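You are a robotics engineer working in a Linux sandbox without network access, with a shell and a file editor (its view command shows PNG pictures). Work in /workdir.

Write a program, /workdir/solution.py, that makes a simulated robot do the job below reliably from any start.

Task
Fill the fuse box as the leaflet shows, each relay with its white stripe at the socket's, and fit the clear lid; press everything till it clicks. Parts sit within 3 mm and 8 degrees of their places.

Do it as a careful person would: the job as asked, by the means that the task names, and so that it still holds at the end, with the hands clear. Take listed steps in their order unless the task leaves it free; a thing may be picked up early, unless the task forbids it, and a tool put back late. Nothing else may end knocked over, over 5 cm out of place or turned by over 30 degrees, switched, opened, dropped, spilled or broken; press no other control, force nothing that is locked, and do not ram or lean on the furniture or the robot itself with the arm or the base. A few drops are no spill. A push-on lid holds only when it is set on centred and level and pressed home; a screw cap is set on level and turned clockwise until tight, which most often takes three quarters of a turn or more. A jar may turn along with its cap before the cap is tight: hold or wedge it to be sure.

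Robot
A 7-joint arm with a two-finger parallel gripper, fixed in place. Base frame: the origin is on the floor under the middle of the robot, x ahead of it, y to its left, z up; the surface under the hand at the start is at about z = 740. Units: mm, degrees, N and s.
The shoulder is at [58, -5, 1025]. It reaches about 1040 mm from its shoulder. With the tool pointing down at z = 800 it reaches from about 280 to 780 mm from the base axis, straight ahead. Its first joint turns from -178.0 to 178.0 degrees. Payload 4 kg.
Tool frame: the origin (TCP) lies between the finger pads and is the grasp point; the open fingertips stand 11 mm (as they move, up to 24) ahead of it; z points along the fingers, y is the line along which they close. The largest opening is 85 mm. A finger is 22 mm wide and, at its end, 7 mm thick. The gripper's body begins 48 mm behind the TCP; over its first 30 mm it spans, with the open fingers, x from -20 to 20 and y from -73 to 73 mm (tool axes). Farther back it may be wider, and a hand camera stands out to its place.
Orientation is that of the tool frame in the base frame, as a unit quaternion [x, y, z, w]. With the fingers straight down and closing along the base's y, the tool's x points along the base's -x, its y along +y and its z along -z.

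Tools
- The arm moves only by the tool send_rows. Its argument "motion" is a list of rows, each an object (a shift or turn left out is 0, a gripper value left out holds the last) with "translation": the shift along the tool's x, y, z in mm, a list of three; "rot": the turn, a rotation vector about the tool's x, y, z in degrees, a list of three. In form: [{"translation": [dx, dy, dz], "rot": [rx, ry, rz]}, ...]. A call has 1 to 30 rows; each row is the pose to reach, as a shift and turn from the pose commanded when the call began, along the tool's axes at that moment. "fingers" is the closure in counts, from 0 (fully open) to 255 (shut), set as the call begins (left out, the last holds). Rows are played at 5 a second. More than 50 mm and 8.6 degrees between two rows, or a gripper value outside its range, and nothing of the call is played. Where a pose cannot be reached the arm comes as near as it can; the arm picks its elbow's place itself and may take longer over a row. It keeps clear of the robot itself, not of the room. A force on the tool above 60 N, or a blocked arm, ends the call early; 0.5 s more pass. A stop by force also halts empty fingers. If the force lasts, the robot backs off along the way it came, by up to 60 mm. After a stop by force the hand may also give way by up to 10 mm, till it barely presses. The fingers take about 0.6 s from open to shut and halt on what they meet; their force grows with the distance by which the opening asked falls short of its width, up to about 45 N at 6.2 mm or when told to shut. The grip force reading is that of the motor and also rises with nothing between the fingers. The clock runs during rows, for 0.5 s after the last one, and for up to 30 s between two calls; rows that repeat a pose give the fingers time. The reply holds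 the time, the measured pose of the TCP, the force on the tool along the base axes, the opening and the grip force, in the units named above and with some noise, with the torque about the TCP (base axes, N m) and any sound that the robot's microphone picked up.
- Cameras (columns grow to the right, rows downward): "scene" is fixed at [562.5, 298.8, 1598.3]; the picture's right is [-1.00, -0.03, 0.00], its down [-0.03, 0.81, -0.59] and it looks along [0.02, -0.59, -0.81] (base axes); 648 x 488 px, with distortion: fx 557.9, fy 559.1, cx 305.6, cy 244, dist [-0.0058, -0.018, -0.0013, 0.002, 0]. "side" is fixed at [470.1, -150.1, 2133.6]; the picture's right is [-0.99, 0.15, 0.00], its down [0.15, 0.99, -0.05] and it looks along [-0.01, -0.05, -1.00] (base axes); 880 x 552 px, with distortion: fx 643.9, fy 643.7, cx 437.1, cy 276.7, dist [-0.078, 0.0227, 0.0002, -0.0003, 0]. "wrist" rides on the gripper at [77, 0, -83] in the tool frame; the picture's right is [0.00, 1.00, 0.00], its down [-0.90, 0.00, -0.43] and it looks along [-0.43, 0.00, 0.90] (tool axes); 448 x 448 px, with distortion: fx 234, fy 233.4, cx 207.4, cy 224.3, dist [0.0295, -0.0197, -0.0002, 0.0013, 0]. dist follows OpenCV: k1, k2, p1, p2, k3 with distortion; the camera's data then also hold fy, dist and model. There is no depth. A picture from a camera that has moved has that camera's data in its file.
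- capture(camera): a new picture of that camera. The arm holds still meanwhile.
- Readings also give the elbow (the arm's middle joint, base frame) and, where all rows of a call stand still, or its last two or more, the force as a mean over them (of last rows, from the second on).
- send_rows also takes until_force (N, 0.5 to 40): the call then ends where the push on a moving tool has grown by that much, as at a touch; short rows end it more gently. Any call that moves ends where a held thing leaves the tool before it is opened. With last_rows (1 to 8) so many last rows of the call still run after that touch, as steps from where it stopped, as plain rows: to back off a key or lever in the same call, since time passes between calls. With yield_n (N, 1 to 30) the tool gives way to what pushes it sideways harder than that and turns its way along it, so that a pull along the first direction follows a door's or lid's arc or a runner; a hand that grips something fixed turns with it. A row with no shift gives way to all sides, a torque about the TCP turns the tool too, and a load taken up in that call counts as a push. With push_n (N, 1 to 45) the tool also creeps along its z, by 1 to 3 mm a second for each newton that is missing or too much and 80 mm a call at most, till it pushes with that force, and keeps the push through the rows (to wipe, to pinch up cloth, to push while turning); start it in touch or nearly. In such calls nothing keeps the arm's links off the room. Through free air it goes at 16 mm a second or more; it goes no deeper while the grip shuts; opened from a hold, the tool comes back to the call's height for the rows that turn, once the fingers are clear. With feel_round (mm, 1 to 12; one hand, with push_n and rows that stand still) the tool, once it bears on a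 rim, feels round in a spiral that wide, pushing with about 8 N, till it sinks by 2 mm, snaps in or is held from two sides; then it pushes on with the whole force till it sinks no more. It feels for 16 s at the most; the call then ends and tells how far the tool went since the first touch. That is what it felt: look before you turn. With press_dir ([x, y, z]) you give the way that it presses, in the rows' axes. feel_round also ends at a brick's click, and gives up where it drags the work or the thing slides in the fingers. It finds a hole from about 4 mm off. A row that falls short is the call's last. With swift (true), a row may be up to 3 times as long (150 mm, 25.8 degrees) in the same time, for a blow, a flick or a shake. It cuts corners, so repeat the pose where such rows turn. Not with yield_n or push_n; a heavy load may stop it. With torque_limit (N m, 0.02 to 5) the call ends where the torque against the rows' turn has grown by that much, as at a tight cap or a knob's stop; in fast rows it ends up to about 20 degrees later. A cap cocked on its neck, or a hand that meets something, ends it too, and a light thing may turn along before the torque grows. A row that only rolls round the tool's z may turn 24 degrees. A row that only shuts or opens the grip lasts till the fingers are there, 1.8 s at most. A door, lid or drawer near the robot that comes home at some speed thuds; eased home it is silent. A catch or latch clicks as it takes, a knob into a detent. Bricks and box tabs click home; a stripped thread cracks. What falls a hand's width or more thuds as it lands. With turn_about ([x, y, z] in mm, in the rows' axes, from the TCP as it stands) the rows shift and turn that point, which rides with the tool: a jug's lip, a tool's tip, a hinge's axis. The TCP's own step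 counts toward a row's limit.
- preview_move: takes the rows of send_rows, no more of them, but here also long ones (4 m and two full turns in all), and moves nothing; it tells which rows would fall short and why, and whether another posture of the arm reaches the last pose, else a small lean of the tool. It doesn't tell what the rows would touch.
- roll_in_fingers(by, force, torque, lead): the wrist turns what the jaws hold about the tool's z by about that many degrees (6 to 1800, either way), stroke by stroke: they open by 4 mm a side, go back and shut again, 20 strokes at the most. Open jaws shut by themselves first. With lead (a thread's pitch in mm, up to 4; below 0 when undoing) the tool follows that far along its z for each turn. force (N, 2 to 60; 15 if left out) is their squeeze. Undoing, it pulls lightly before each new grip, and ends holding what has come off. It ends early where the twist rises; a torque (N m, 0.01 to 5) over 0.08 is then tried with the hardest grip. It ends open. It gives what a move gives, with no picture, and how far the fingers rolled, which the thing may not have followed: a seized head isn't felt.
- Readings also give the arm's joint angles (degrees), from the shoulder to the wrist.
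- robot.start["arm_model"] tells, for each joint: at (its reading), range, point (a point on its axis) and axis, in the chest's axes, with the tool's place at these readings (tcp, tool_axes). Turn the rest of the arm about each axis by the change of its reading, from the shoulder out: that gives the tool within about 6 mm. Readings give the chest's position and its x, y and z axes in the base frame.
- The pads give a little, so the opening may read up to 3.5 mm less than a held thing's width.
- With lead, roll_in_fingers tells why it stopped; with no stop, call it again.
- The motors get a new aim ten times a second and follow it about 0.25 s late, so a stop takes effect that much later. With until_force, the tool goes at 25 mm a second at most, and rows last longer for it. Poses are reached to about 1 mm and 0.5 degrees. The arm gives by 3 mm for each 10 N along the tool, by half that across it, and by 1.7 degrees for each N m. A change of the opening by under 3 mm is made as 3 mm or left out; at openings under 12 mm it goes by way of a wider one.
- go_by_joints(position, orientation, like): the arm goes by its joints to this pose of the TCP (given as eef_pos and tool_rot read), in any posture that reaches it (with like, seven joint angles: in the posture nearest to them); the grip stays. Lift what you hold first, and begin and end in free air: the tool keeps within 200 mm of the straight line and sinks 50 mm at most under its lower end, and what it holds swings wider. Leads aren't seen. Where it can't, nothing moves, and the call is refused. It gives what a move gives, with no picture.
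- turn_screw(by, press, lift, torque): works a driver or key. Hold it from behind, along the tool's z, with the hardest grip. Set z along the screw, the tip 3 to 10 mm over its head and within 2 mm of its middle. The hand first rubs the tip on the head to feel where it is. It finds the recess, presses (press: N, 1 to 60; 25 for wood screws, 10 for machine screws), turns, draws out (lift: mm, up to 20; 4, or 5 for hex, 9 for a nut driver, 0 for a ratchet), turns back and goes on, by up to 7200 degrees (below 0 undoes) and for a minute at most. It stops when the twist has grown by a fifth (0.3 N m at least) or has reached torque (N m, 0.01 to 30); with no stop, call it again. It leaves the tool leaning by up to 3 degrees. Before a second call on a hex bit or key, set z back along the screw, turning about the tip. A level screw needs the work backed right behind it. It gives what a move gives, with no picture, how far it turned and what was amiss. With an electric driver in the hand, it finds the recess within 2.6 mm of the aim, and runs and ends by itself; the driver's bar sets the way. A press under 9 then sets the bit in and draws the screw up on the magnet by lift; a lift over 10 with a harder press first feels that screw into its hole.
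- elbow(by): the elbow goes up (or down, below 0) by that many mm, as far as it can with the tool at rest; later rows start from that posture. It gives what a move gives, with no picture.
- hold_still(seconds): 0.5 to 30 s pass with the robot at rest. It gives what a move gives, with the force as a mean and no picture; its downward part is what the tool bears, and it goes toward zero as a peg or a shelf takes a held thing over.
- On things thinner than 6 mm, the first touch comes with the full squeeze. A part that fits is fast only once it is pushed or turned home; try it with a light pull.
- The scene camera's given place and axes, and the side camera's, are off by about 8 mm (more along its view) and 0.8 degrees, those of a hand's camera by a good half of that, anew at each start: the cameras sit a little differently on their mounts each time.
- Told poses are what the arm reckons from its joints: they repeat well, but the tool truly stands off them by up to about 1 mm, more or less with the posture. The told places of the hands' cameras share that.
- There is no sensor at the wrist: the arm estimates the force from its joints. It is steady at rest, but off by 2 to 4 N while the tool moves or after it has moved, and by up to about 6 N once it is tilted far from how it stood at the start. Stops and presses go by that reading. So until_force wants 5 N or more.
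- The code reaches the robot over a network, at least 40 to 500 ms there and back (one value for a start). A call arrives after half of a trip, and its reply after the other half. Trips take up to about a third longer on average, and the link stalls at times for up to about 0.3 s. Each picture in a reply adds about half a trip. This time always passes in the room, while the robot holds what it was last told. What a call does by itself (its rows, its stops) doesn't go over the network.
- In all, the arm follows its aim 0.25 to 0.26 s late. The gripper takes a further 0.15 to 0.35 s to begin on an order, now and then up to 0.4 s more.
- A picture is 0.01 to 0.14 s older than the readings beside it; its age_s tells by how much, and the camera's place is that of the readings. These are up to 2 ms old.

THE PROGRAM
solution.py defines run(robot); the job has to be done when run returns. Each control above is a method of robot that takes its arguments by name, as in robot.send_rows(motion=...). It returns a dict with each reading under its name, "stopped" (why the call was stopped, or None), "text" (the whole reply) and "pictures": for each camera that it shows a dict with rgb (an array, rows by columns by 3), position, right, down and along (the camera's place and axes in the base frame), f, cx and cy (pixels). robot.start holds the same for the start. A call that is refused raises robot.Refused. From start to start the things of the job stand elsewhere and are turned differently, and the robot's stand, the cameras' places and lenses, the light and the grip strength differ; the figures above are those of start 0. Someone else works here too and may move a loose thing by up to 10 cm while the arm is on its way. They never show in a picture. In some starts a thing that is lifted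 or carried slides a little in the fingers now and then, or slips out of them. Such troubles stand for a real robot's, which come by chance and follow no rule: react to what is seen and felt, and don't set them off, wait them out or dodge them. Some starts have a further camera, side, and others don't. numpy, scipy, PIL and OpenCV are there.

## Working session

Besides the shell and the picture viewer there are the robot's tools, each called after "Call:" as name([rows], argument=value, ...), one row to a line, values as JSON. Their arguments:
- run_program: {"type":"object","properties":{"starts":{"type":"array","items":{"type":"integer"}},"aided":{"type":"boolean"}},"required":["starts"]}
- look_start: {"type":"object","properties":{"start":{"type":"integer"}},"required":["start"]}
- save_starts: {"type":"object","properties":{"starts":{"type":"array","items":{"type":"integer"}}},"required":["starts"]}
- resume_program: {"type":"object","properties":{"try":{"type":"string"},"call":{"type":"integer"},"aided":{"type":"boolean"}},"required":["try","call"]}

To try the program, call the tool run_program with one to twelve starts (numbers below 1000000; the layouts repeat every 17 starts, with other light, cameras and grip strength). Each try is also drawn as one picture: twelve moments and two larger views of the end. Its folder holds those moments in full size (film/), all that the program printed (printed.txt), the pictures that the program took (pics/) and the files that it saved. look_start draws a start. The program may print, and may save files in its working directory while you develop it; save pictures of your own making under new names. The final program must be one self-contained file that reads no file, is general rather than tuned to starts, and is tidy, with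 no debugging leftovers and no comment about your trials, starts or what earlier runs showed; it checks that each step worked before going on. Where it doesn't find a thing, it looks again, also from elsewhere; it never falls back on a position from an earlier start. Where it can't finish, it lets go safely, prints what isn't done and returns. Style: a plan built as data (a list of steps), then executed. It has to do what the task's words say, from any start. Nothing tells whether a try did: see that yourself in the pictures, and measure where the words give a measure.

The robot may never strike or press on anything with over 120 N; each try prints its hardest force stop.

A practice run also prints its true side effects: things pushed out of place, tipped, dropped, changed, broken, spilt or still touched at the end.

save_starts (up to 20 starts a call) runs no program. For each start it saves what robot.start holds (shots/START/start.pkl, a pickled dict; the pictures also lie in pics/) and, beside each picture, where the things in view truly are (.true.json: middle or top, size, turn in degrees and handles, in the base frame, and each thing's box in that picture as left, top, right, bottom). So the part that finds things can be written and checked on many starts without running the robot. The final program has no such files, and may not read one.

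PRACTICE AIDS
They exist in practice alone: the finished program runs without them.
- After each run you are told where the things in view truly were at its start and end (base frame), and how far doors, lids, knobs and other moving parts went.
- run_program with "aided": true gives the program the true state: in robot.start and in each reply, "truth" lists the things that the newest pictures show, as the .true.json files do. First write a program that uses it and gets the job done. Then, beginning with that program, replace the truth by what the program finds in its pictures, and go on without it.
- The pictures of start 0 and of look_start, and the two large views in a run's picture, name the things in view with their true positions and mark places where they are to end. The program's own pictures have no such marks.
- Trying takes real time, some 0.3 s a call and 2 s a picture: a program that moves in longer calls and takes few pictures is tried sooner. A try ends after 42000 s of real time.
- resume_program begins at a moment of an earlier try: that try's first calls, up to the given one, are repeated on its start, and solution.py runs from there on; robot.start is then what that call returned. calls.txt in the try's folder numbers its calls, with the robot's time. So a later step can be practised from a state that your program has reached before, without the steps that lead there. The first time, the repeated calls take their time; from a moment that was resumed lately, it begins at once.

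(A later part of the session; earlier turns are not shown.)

Call:
run_program(starts=[71,72,73,74,75,77,78,79,80,82])

```text
start 71: the program ran to its end; ended at 2272 s after 1097 calls; force stops 0; side effects: none; picture: runs/051_start71/film.png
truly, at the start (base frame, mm): grey relay middle [747.0, -118.0, 767.0], turned -135.0 degrees; blue relay middle [608.0, -140.0, 754.0], turned 141.0 degrees; grey relay middle [771.0, -32.0, 763.0], turned 50.0 degrees; orange relay middle [704.0, -160.0, 767.0], turned -135.0 degrees; yellow fuse middle [354.0, -503.0, 755.0], turned -7.0 degrees; red fuse middle [526.0, -460.0, 755.0], turned 137.0 degrees; green fuse middle [401.0, -659.0, 752.0], turned -81.0 degrees; pink fuse middle [405.0, -395.0, 755.0], turned -23.0 degrees; green fuse middle [320.0, -440.0, 747.0], turned 13.0 degrees; blue fuse middle [323.0, -561.0, 755.0], turned 47.0 degrees; pink fuse middle [386.0, -571.0, 755.0], turned -137.0 degrees; clear lid middle [834.0, -201.0, 781.0], turned 52.0 degrees
truly, at the end (base frame, mm): grey relay middle [689.0, -354.0, 800.0], turned -135.0 degrees; blue relay middle [662.0, -381.0, 800.0], turned -136.0 degrees; grey relay middle [635.0, -408.0, 800.0], turned -135.0 degrees; orange relay middle [608.0, -435.0, 800.0], turned -135.0 degrees; yellow fuse middle [658.0, -310.0, 793.0], turned 45.0 degrees; red fuse middle [642.0, -326.0, 793.0], turned 45.0 degrees; green fuse middle [596.0, -372.0, 793.0], turned -135.0 degrees; pink fuse middle [611.0, -357.0, 793.0], turned 45.0 degrees; green fuse middle [627.0, -341.0, 793.0], turned 45.0 degrees; blue fuse middle [580.0, -388.0, 793.0], turned 45.0 degrees; pink fuse middle [565.0, -404.0, 793.0], turned 45.0 degrees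; clear lid middle [630.0, -375.0, 807.0], turned 45.0 degrees; engine fuse box middle [630.0, -375.0, 777.0], turned -135.0 degrees; fuse box board middle [619.0, -365.0, 744.0], turned -135.0 degrees; white fuse middle [492.0, -520.0, 761.0], turned -135.0 degrees
grey relay into HORN: stopped in row 10: the held thing left the tool; the commanded pose is now the measured one
second green 40 A fuse: it is not where it was
all parts and the lid have clicked home

start 72: the program ran to its end; ended at 1641 s after 934 calls; force stops 0; side effects: none; picture: runs/051_start72/film.png
truly, at the start (base frame, mm): grey relay middle [641.0, -153.0, 767.0], turned -135.0 degrees; blue relay middle [503.0, -209.0, 763.0], turned 150.0 degrees; grey relay middle [687.0, -23.0, 754.0], turned -10.0 degrees; orange relay middle [598.0, -195.0, 767.0], turned -135.0 degrees; yellow fuse middle [285.0, -516.0, 755.0], turned -52.0 degrees; red fuse middle [448.0, -566.0, 755.0], turned -171.0 degrees; green fuse middle [251.0, -600.0, 755.0], turned 136.0 degrees; pink fuse middle [307.0, -436.0, 755.0], turned -165.0 degrees; green fuse middle [300.0, -479.0, 755.0], turned 121.0 degrees; blue fuse middle [225.0, -568.0, 755.0], turned 149.0 degrees; pink fuse middle [306.0, -592.0, 755.0], turned -80.0 degrees; clear lid middle [769.0, -246.0, 781.0], turned -118.0 degrees
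truly, at the end (base frame, mm): grey relay middle [583.0, -390.0, 800.0], turned -135.0 degrees; blue relay middle [556.0, -416.0, 800.0], turned -136.0 degrees; grey relay middle [529.0, -443.0, 800.0], turned -135.0 degrees; orange relay middle [502.0, -470.0, 800.0], turned -135.0 degrees; yellow fuse middle [552.0, -346.0, 793.0], turned 45.0 degrees; red fuse middle [536.0, -361.0, 793.0], turned -135.0 degrees; green fuse middle [490.0, -408.0, 793.0], turned -135.0 degrees; pink fuse middle [505.0, -392.0, 793.0], turned 45.0 degrees; green fuse middle [521.0, -377.0, 793.0], turned -135.0 degrees; blue fuse middle [474.0, -424.0, 794.0], turned 45.0 degrees; pink fuse middle [459.0, -439.0, 793.0], turned 45.0 degrees; clear lid middle [524.0, -411.0, 807.0], turned -135.0 degrees; engine fuse box middle [524.0, -411.0, 777.0], turned -135.0 degrees; fuse box board middle [513.0, -400.0, 744.0], turned -135.0 degrees; white fuse middle [386.0, -556.0, 761.0], turned -135.0 degrees
all parts and the lid have clicked home

start 73: the program ran to its end; ended at 2006 s after 1086 calls; force stops 1, the hardest at 60 N; side effects: none; picture: runs/051_start73/film.png
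truly, at the start (base frame, mm): grey relay middle [641.0, -153.0, 767.0], turned -135.0 degrees; blue relay middle [490.0, -194.0, 758.0], turned 150.0 degrees; grey relay middle [691.0, -92.0, 763.0], turned 18.0 degrees; orange relay middle [598.0, -195.0, 767.0], turned -135.0 degrees; yellow fuse middle [270.0, -492.0, 755.0], turned 96.0 degrees; red fuse middle [454.0, -528.0, 755.0], turned -115.0 degrees; green fuse middle [272.0, -572.0, 755.0], turned -129.0 degrees; pink fuse middle [288.0, -424.0, 755.0], turned -86.0 degrees; green fuse middle [304.0, -501.0, 755.0], turned 124.0 degrees; blue fuse middle [184.0, -497.0, 746.0], turned 124.0 degrees; pink fuse middle [318.0, -569.0, 755.0], turned -56.0 degrees; clear lid middle [737.0, -241.0, 781.0], turned -5.0 degrees; engine fuse box middle [524.0, -411.0, 777.0], turned -135.0 degrees; fuse box board middle [513.0, -400.0, 744.0], turned -135.0 degrees
truly, at the end (base frame, mm): grey relay middle [583.0, -390.0, 800.0], turned -135.0 degrees; blue relay middle [556.0, -416.0, 800.0], turned -135.0 degrees; grey relay middle [529.0, -443.0, 800.0], turned -135.0 degrees; orange relay middle [502.0, -470.0, 800.0], turned -135.0 degrees; yellow fuse middle [552.0, -346.0, 793.0], turned 45.0 degrees; red fuse middle [536.0, -361.0, 793.0], turned -134.0 degrees; green fuse middle [490.0, -408.0, 793.0], turned 45.0 degrees; pink fuse middle [505.0, -392.0, 793.0], turned 45.0 degrees; green fuse middle [521.0, -377.0, 793.0], turned 45.0 degrees; blue fuse middle [474.0, -424.0, 793.0], turned 45.0 degrees; pink fuse middle [459.0, -439.0, 794.0], turned 45.0 degrees; clear lid middle [524.0, -411.0, 807.0], turned -135.0 degrees; engine fuse box middle [524.0, -411.0, 777.0], turned -135.0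 degrees; fuse box board middle [513.0, -400.0, 744.0], turned -135.0 degrees; white fuse middle [386.0, -556.0, 761.0], turned -135.0 degrees
yellow 60 A fuse: it is not where it was
second green 40 A fuse: stopped in row 3: the held thing left the tool; the commanded pose is now the measured one
second green 40 A fuse: stopped in row 8: the held thing left the tool; the commanded pose is now the measured one
all parts and the lid have clicked home

start 74: the program ran to its end; ended at 2085 s after 976 calls; force stops 0; side effects: none; picture: runs/051_start74/film.png
truly, at the start (base frame, mm): grey relay middle [711.0, -153.0, 767.0], turned -135.0 degrees; blue relay middle [507.0, -216.0, 758.0], turned 121.0 degrees; grey relay middle [792.0, -164.0, 763.0], turned -164.0 degrees; orange relay middle [669.0, -195.0, 767.0], turned -135.0 degrees; yellow fuse middle [317.0, -368.0, 746.0], turned -130.0 degrees; red fuse middle [529.0, -546.0, 755.0], turned -63.0 degrees; green fuse middle [299.0, -646.0, 747.0], turned 115.0 degrees; pink fuse middle [443.0, -446.0, 755.0], turned 168.0 degrees; green fuse middle [395.0, -493.0, 755.0], turned 104.0 degrees; blue fuse middle [298.0, -528.0, 755.0], turned -102.0 degrees; pink fuse middle [411.0, -571.0, 755.0], turned 171.0 degrees; clear lid middle [763.0, -294.0, 781.0], turned 126.0 degrees; white fuse middle [457.0, -556.0, 761.0], turned -135.0 degrees
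truly, at the end (base frame, mm): grey relay middle [654.0, -390.0, 800.0], turned -135.0 degrees; blue relay middle [627.0, -416.0, 800.0], turned -135.0 degrees; grey relay middle [600.0, -443.0, 800.0], turned -135.0 degrees; orange relay middle [573.0, -470.0, 800.0], turned -135.0 degrees; yellow fuse middle [623.0, -346.0, 793.0], turned 45.0 degrees; red fuse middle [607.0, -361.0, 793.0], turned 45.0 degrees; green fuse middle [561.0, -408.0, 793.0], turned 45.0 degrees; pink fuse middle [576.0, -392.0, 793.0], turned 45.0 degrees; green fuse middle [592.0, -377.0, 793.0], turned 45.0 degrees; blue fuse middle [545.0, -424.0, 793.0], turned 45.0 degrees; pink fuse middle [529.0, -439.0, 793.0], turned 46.0 degrees; clear lid middle [594.0, -411.0, 807.0], turned -135.0 degrees; engine fuse box middle [594.0, -411.0, 777.0], turned -135.0 degrees; fuse box board middle [584.0, -400.0, 744.0], turned -135.0 degrees; white fuse middle [457.0, -556.0, 761.0], turned -135.0 degrees
all parts and the lid have clicked home

start 75: the program ran to its end; ended at 2597 s after 1491 calls; force stops 0; side effects: none; picture: runs/051_start75/film.png
truly, at the start (base frame, mm): grey relay middle [711.0, -153.0, 767.0], turned -135.0 degrees; blue relay middle [566.0, -166.0, 754.0], turned -16.0 degrees; grey relay middle [742.0, -78.0, 763.0], turned 40.0 degrees; orange relay middle [669.0, -195.0, 767.0], turned -135.0 degrees; yellow fuse middle [380.0, -576.0, 755.0], turned -28.0 degrees; red fuse middle [472.0, -524.0, 755.0], turned 179.0 degrees; green fuse middle [371.0, -699.0, 752.0], turned 100.0 degrees; pink fuse middle [433.0, -438.0, 755.0], turned 144.0 degrees; green fuse middle [321.0, -450.0, 753.0], turned 73.0 degrees; blue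 fuse middle [301.0, -549.0, 755.0], turned 78.0 degrees; pink fuse middle [400.0, -599.0, 755.0], turned -158.0 degrees; clear lid middle [782.0, -266.0, 781.0], turned -135.0 degrees
truly, at the end (base frame, mm): grey relay middle [654.0, -389.0, 800.0], turned -135.0 degrees; blue relay middle [627.0, -416.0, 800.0], turned -135.0 degrees; grey relay middle [600.0, -443.0, 800.0], turned -135.0 degrees; orange relay middle [573.0, -470.0, 800.0], turned -135.0 degrees; yellow fuse middle [623.0, -346.0, 793.0], turned 45.0 degrees; red fuse middle [607.0, -361.0, 794.0], turned 45.0 degrees; green fuse middle [592.0, -377.0, 793.0], turned -135.0 degrees; pink fuse middle [576.0, -392.0, 793.0], turned -135.0 degrees; green fuse middle [560.0, -408.0, 793.0], turned 45.0 degrees; blue fuse middle [545.0, -423.0, 793.0], turned 45.0 degrees; pink fuse middle [529.0, -439.0, 793.0], turned 45.0 degrees; clear lid middle [594.0, -411.0, 807.0], turned -135.0 degrees; engine fuse box middle [594.0, -411.0, 777.0], turned -135.0 degrees; fuse box board middle [584.0, -400.0, 744.0], turned -135.0 degrees; white fuse middle [457.0, -556.0, 761.0], turned -135.0 degrees
blue relay into FAN: it is not where it was
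yellow 60 A fuse: stopped in row 10: the held thing left the tool; the commanded pose is now the measured one
first green 40 A fuse: stopped in row 5: the held thing left the tool; the commanded pose is now the measured one
first green 40 A fuse: stopped in row 4: the held thing left the tool; the commanded pose is now the measured one
first green 40 A fuse: stopped in row 7: the held thing left the tool; the commanded pose is now the measured one
first green 40 A fuse: stopped in row 6: the held thing left the tool; the commanded pose is now the measured one
first green 40 A fuse: stopped in row 12: the held thing left the tool; the commanded pose is now the measured one
first pink 30 A fuse: stopped in row 8: the held thing left the tool; the commanded pose is now the measured one
first pink 30 A fuse: stopped in row 4: the held thing left the tool; the commanded pose is now the measured one
blue 20 A fuse: it is not where it was
clear lid: stopped in row 3: the held thing left the tool; the commanded pose is now the measured one
while getting clear: it slipped out of the fingers
clear lid: stopped in row 3: the held thing left the tool; the commanded pose is now the measured one
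while getting clear: it slipped out of the fingers
all parts and the lid have clicked home

start 77: the program ran to its end; ended at 1905 s after 1058 calls; force stops 0; side effects: none; picture: runs/051_start77/film.png
truly, at the start (base frame, mm): grey relay middle [511.0, 395.0, 767.0], turned -90.0 degrees; blue relay middle [465.0, 215.0, 763.0], turned -180.0 degrees; grey relay middle [515.0, 468.0, 763.0], turned 2.0 degrees; orange relay middle [511.0, 335.0, 767.0], turned -90.0 degrees; yellow fuse middle [537.0, -104.0, 755.0], turned 22.0 degrees; red fuse middle [633.0, -14.0, 755.0], turned -78.0 degrees; green fuse middle [680.0, -157.0, 755.0], turned 89.0 degrees; pink fuse middle [497.0, -20.0, 755.0], turned 18.0 degrees; green fuse middle [536.0, -70.0, 761.0], turned -90.0 degrees; blue fuse middle [514.0, -240.0, 747.0], turned 108.0 degrees; pink fuse middle [565.0, -142.0, 755.0], turned -96.0 degrees; clear lid middle [612.0, 358.0, 781.0], turned 87.0 degrees; white fuse middle [616.0, -70.0, 761.0], turned -90.0 degrees; engine fuse box middle [611.0, 130.0, 777.0], turned -90.0 degrees; fuse box board middle [596.0, 130.0, 744.0], turned -90.0 degrees; fuse box leaflet middle [861.0, 130.0, 873.0], turned -90.0 degrees
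truly, at the end (base frame, mm): grey relay middle [638.0, 187.0, 800.0], turned -90.0 degrees; blue relay middle [638.0, 149.0, 800.0], turned -90.0 degrees; grey relay middle [638.0, 111.0, 800.0], turned -90.0 degrees; orange relay middle [638.0, 73.0, 800.0], turned -90.0 degrees; yellow fuse middle [585.0, 196.0, 793.0], turned -90.0 degrees; red fuse middle [585.0, 174.0, 793.0], turned 90.0 degrees; green fuse middle [585.0, 108.0, 793.0], turned -90.0 degrees; pink fuse middle [585.0, 130.0, 793.0], turned -90.0 degrees; green fuse middle [585.0, 152.0, 793.0], turned -90.0 degrees; blue fuse middle [585.0, 86.0, 793.0], turned 90.0 degrees; pink fuse middle [585.0, 64.0, 793.0], turned -90.0 degrees; clear lid middle [611.0, 130.0, 807.0], turned -90.0 degrees; engine fuse box middle [611.0, 130.0, 777.0], turned -90.0 degrees; fuse box board middle [596.0, 130.0, 744.0], turned -90.0 degrees; white fuse middle [616.0, -70.0, 761.0], turned -90.0 degrees; fuse box leaflet middle [861.0, 130.0, 873.0], turned -90.0 degrees
second pink 30 A fuse: stopped in row 10: the held thing left the tool; the commanded pose is now the measured one
second pink 30 A fuse: it is not where it was
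all parts and the lid have clicked home

start 78: the program ran to its end; ended at 1506 s after 873 calls; force stops 0; side effects: none; picture: runs/051_start78/film.png
truly, at the start (base frame, mm): grey relay middle [641.0, -153.0, 767.0], turned -135.0 degrees; blue relay middle [513.0, -155.0, 754.0], turned -104.0 degrees; grey relay middle [640.0, -41.0, 754.0], turned -82.0 degrees; orange relay middle [598.0, -195.0, 767.0], turned -135.0 degrees; yellow fuse middle [293.0, -555.0, 755.0], turned 32.0 degrees; red fuse middle [421.0, -521.0, 761.0], turned -135.0 degrees; green fuse middle [299.0, -624.0, 755.0], turned -168.0 degrees; pink fuse middle [308.0, -384.0, 751.0], turned 53.0 degrees; green fuse middle [303.0, -439.0, 755.0], turned 110.0 degrees; blue fuse middle [179.0, -523.0, 753.0], turned 82.0 degrees; pink fuse middle [338.0, -540.0, 755.0], turned -57.0 degrees; clear lid middle [745.0, -246.0, 781.0], turned -34.0 degrees; engine fuse box middle [524.0, -411.0, 777.0], turned -135.0 degrees; fuse box board middle [513.0, -400.0, 744.0], turned -135.0 degrees; white fuse middle [386.0, -556.0, 761.0], turned -135.0 degrees
truly, at the end (base frame, mm): grey relay middle [583.0, -389.0, 800.0], turned -135.0 degrees; blue relay middle [556.0, -416.0, 800.0], turned -135.0 degrees; grey relay middle [529.0, -443.0, 800.0], turned -135.0 degrees; orange relay middle [502.0, -470.0, 800.0], turned -136.0 degrees; yellow fuse middle [552.0, -346.0, 793.0], turned 45.0 degrees; red fuse middle [536.0, -361.0, 793.0], turned -135.0 degrees; green fuse middle [490.0, -408.0, 793.0], turned 45.0 degrees; pink fuse middle [505.0, -392.0, 793.0], turned 45.0 degrees; green fuse middle [521.0, -377.0, 794.0], turned 45.0 degrees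; blue fuse middle [474.0, -423.0, 793.0], turned 45.0 degrees; pink fuse middle [459.0, -439.0, 793.0], turned 45.0 degrees; clear lid middle [524.0, -411.0, 807.0], turned 45.0 degrees; engine fuse box middle [524.0, -411.0, 777.0], turned -135.0 degrees; fuse box board middle [513.0, -400.0, 744.0], turned -135.0 degrees; white fuse middle [386.0, -556.0, 761.0], turned -135.0 degrees
blue 20 A fuse: it is not where it was
blue 20 A fuse: the fingers met something
blue 20 A fuse: the fingers met something
all parts and the lid have clicked home

start 79: the program ran to its end; ended at 2018 s after 1120 calls; force stops 0; side effects: none; picture: runs/051_start79/film.png
truly, at the start (base frame, mm): grey relay middle [711.0, -82.0, 767.0], turned -135.0 degrees; blue relay middle [521.0, -160.0, 756.0], turned 128.0 degrees; grey relay middle [761.0, -67.0, 763.0], turned -73.0 degrees; orange relay middle [669.0, -125.0, 767.0], turned -135.0 degrees; yellow fuse middle [330.0, -421.0, 755.0], turned -19.0 degrees; red fuse middle [511.0, -466.0, 755.0], turned -52.0 degrees; green fuse middle [349.0, -519.0, 755.0], turned 59.0 degrees; pink fuse middle [374.0, -371.0, 755.0], turned -85.0 degrees; green fuse middle [344.0, -385.0, 755.0], turned -113.0 degrees; blue fuse middle [305.0, -528.0, 755.0], turned -135.0 degrees; pink fuse middle [414.0, -492.0, 755.0], turned 81.0 degrees; clear lid middle [765.0, -221.0, 781.0], turned -130.0 degrees; engine fuse box middle [595.0, -340.0, 777.0], turned -135.0 degrees; fuse box board middle [584.0, -330.0, 744.0], turned -135.0 degrees
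truly, at the end (base frame, mm): grey relay middle [654.0, -319.0, 800.0], turned -135.0 degrees; blue relay middle [627.0, -346.0, 800.0], turned -135.0 degrees; grey relay middle [600.0, -373.0, 800.0], turned -135.0 degrees; orange relay middle [573.0, -399.0, 800.0], turned -136.0 degrees; yellow fuse middle [623.0, -275.0, 793.0], turned 45.0 degrees; red fuse middle [607.0, -291.0, 793.0], turned 44.0 degrees; green fuse middle [561.0, -337.0, 793.0], turned 44.0 degrees; pink fuse middle [576.0, -322.0, 793.0], turned 45.0 degrees; green fuse middle [592.0, -306.0, 794.0], turned 45.0 degrees; blue fuse middle [545.0, -353.0, 793.0], turned -136.0 degrees; pink fuse middle [530.0, -368.0, 793.0], turned 45.0 degrees; clear lid middle [595.0, -340.0, 807.0], turned -135.0 degrees; engine fuse box middle [595.0, -340.0, 777.0], turned -135.0 degrees; fuse box board middle [584.0, -330.0, 744.0], turned -135.0 degrees; white fuse middle [457.0, -485.0, 761.0], turned -135.0 degrees
yellow 60 A fuse: it is not where it was
blue 20 A fuse: stopped in row 8: the held thing left the tool; the commanded pose is now the measured one
blue 20 A fuse: stopped in row 3: the held thing left the tool; the commanded pose is now the measured one
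all parts and the lid have clicked home

start 80: the program ran to its end; ended at 1781 s after 995 calls; force stops 0; side effects: none; picture: runs/051_start80/film.png
truly, at the start (base frame, mm): grey relay middle [641.0, -153.0, 767.0], turned -135.0 degrees; blue relay middle [455.0, -207.0, 754.0], turned 10.0 degrees; grey relay middle [653.0, -98.0, 763.0], turned 37.0 degrees; orange relay middle [598.0, -195.0, 767.0], turned -135.0 degrees; yellow fuse middle [294.0, -535.0, 761.0], turned -135.0 degrees; red fuse middle [479.0, -573.0, 755.0], turned 73.0 degrees; green fuse middle [308.0, -594.0, 755.0], turned 57.0 degrees; pink fuse middle [344.0, -458.0, 755.0], turned 81.0 degrees; green fuse middle [356.0, -502.0, 755.0], turned 137.0 degrees; blue fuse middle [211.0, -542.0, 755.0], turned -139.0 degrees; pink fuse middle [330.0, -565.0, 755.0], turned 144.0 degrees; clear lid middle [721.0, -250.0, 781.0], turned -158.0 degrees; red t-shirt middle [898.0, -8.0, 793.0], its own corners (two of the hem, then the upper outer ends) [[946.0, -95.0, 742.0], [925.0, -47.0, 741.0], [1025.0, -20.0, 753.0], [987.0, -30.0, 744.0]], the middle of its top edge [879.0, 7.0, 833.0], 11% lying open
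truly, at the end (base frame, mm): grey relay middle [583.0, -390.0, 800.0], turned -135.0 degrees; blue relay middle [556.0, -416.0, 800.0], turned -135.0 degrees; grey relay middle [529.0, -443.0, 800.0], turned -135.0 degrees; orange relay middle [502.0, -470.0, 800.0], turned -135.0 degrees; yellow fuse middle [552.0, -346.0, 793.0], turned -135.0 degrees; red fuse middle [536.0, -361.0, 793.0], turned 45.0 degrees; green fuse middle [490.0, -408.0, 793.0], turned 45.0 degrees; pink fuse middle [505.0, -392.0, 793.0], turned 45.0 degrees; green fuse middle [521.0, -377.0, 794.0], turned -135.0 degrees; blue fuse middle [474.0, -423.0, 793.0], turned 45.0 degrees; pink fuse middle [459.0, -439.0, 793.0], turned 46.0 degrees; clear lid middle [524.0, -411.0, 807.0], turned -135.0 degrees; engine fuse box middle [524.0, -411.0, 777.0], turned -135.0 degrees; fuse box board middle [513.0, -400.0, 744.0], turned -135.0 degrees; white fuse middle [386.0, -556.0, 761.0], turned -135.0 degrees
first pink 30 A fuse: stopped in row 3: the held thing left the tool; the commanded pose is now the measured one
all parts and the lid have clicked home

start 82: the program ran to its end; ended at 2182 s after 1111 calls; force stops 0; side effects: none; picture: runs/051_start82/film.png
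truly, at the start (base frame, mm): grey relay middle [511.0, 445.0, 767.0], turned -90.0 degrees; blue relay middle [432.0, 257.0, 754.0], turned 3.0 degrees; grey relay middle [442.0, 511.0, 761.0], turned -180.0 degrees; orange relay middle [511.0, 385.0, 767.0], turned -90.0 degrees; yellow fuse middle [492.0, -39.0, 755.0], turned -50.0 degrees; red fuse middle [662.0, 39.0, 755.0], turned 173.0 degrees; green fuse middle [659.0, -110.0, 755.0], turned -63.0 degrees; pink fuse middle [559.0, 22.0, 755.0], turned 100.0 degrees; green fuse middle [536.0, -20.0, 761.0], turned -90.0 degrees; blue fuse middle [535.0, -135.0, 755.0], turned -134.0 degrees; pink fuse middle [579.0, -46.0, 755.0], turned -83.0 degrees; clear lid middle [630.0, 369.0, 781.0], turned 4.0 degrees; engine fuse box middle [611.0, 180.0, 777.0], turned -90.0 degrees; fuse box board middle [596.0, 180.0, 744.0], turned -90.0 degrees
truly, at the end (base frame, mm): grey relay middle [638.0, 161.0, 800.0], turned -90.0 degrees; blue relay middle [637.0, 199.0, 800.0], turned -90.0 degrees; grey relay middle [637.0, 237.0, 800.0], turned -90.0 degrees; orange relay middle [638.0, 123.0, 800.0], turned -90.0 degrees; yellow fuse middle [585.0, 246.0, 793.0], turned -90.0 degrees; red fuse middle [585.0, 224.0, 793.0], turned -90.0 degrees; green fuse middle [585.0, 158.0, 793.0], turned 90.0 degrees; pink fuse middle [585.0, 180.0, 793.0], turned -90.0 degrees; green fuse middle [585.0, 202.0, 793.0], turned -90.0 degrees; blue fuse middle [585.0, 136.0, 793.0], turned -90.0 degrees; pink fuse middle [585.0, 114.0, 793.0], turned -90.0 degrees; clear lid middle [611.0, 180.0, 807.0], turned -90.0 degrees; engine fuse box middle [611.0, 180.0, 777.0], turned -90.0 degrees; fuse box board middle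 [596.0, 180.0, 744.0], turned -90.0 degrees; white fuse middle [616.0, -20.0, 761.0], turned -90.0 degrees; fuse box leaflet middle [866.0, 197.0, 873.0], turned -91.0 degrees
grey relay into LAMP: it is not where it was
all parts and the lid have clicked home
```

View /workdir/runs/051_start75/film.png

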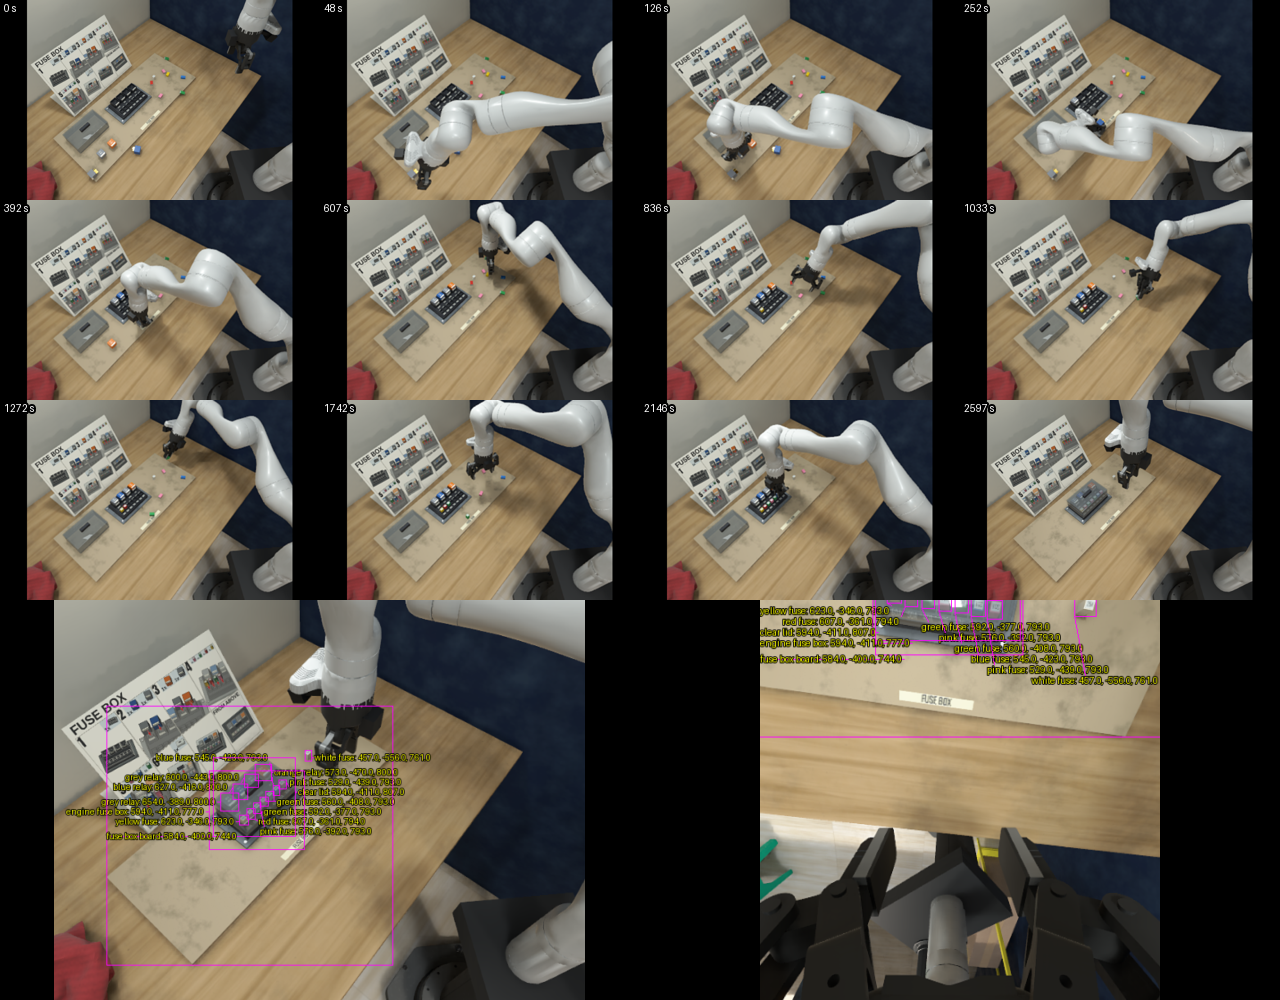

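View /workdir/runs/051_start82/film.png

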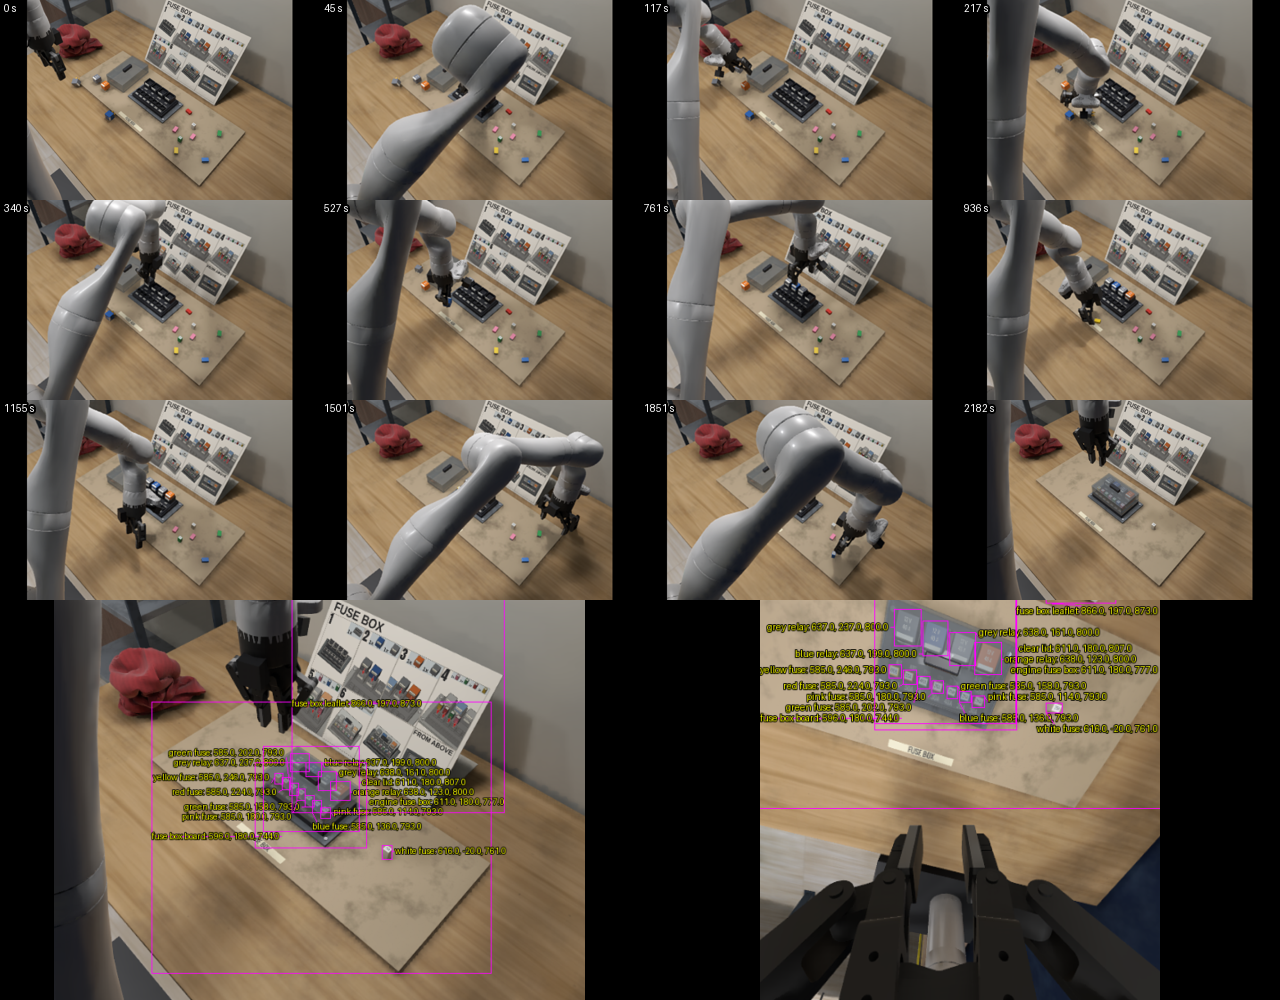

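```bash
cd /workdir; python - <<'E'
import numpy as np
# box x,y,yaw; then x,y of: grey, blue, grey, orange relay; yellow, red, green, pink, green, blue, pink fuse; lid
R={71:"630 -375 -135 689 -354 662 -381 635 -408 608 -435 658 -310 642 -326 596 -372 611 -357 627 -341 580 -388 565 -404 630 -375",
72:"524 -411 -135 583 -390 556 -416 529 -443 502 -470 552 -346 536 -361 490 -408 505 -392 521 -377 474 -424 459 -439 524 -411",
73:"524 -411 -135 583 -390 556 -416 529 -443 502 -470 552 -346 536 -361 490 -408 505 -392 521 -377 474 -424 459 -439 524 -411",
74:"594 -411 -135 654 -390 627 -416 600 -443 573 -470 623 -346 607 -361 561 -408 576 -392 592 -377 545 -424 529 -439 594 -411",
75:"594 -411 -135 654 -389 627 -416 600 -443 573 -470 623 -346 607 -361 592 -377 576 -392 560 -408 545 -423 529 -439 594 -411",
77:"611 130 -90 638 187 638 149 638 111 638 73 585 196 585 174 585 108 585 130 585 152 585 86 585 64 611 130",
78:"524 -411 -135 583 -389 556 -416 529 -443 502 -470 552 -346 536 -361 490 -408 505 -392 521 -377 474 -423 459 -439 524 -411",
79:"595 -340 -135 654 -319 627 -346 600 -373 573 -399 623 -275 607 -291 561 -337 576 -322 592 -306 545 -353 530 -368 595 -340",
80:"524 -411 -135 583 -390 556 -416 529 -443 502 -470 552 -346 536 -361 490 -408 505 -392 521 -377 474 -423 459 -439 524 -411",
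82:"611 180 -90 638 161 637 199 637 237 638 123 585 246 585 224 585 158 585 180 585 202 585 136 585 114 611 180"}
names="Rg Rb Rg Ro y r g p g b p L".split()
S=np.array([(x,27) for x in (-57,-19,19,57)]+[(x,-26) for x in range(-66,67,22)]+[(0,0)])
for s,t in R.items():
    v=np.array(t.split(),float); a=np.radians(v[2]); P=(v[3:].reshape(-1,2)-v[:2])@np.array([[np.cos(a),-np.sin(a)],[np.sin(a),np.cos(a)]])
    print(s,'worst miss %.1f mm'%max(min(np.linalg.norm(P[j]-S[i]) for j in range(12) if names[j]==names[i]) for i in range(12)))
E
grep -c "left the tool" runs/051*/printed.txt; grep -c "met something" runs/051*/printed.txt; md5sum solution.py runs/051_start71/solution.py
```

```text
71 worst miss 1.0 mm
72 worst miss 0.9 mm
73 worst miss 0.9 mm
74 worst miss 1.0 mm
75 worst miss 1.0 mm
77 worst miss 0.0 mm
78 worst miss 0.9 mm
79 worst miss 0.9 mm
80 worst miss 0.9 mm
82 worst miss 1.0 mm
runs/051_start71/printed.txt:1
runs/051_start72/printed.txt:0
runs/051_start73/printed.txt:2
runs/051_start74/printed.txt:0
runs/051_start75/printed.txt:10
runs/051_start77/printed.txt:1
runs/051_start78/printed.txt:0
runs/051_start79/printed.txt:2
runs/051_start80/printed.txt:1
runs/051_start82/printed.txt:0
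runs/051_start71/printed.txt:0
runs/051_start72/printed.txt:0
runs/051_start73/printed.txt:0
runs/051_start74/printed.txt:0
runs/051_start75/printed.txt:0
runs/051_start77/printed.txt:0
runs/051_start78/printed.txt:2
runs/051_start79/printed.txt:0
runs/051_start80/printed.txt:0
runs/051_start82/printed.txt:0
5c4fd082719fdf6658df40f1576b6d8e  solution.py
5c4fd082719fdf6658df40f1576b6d8e  runs/051_start71/solution.py
```

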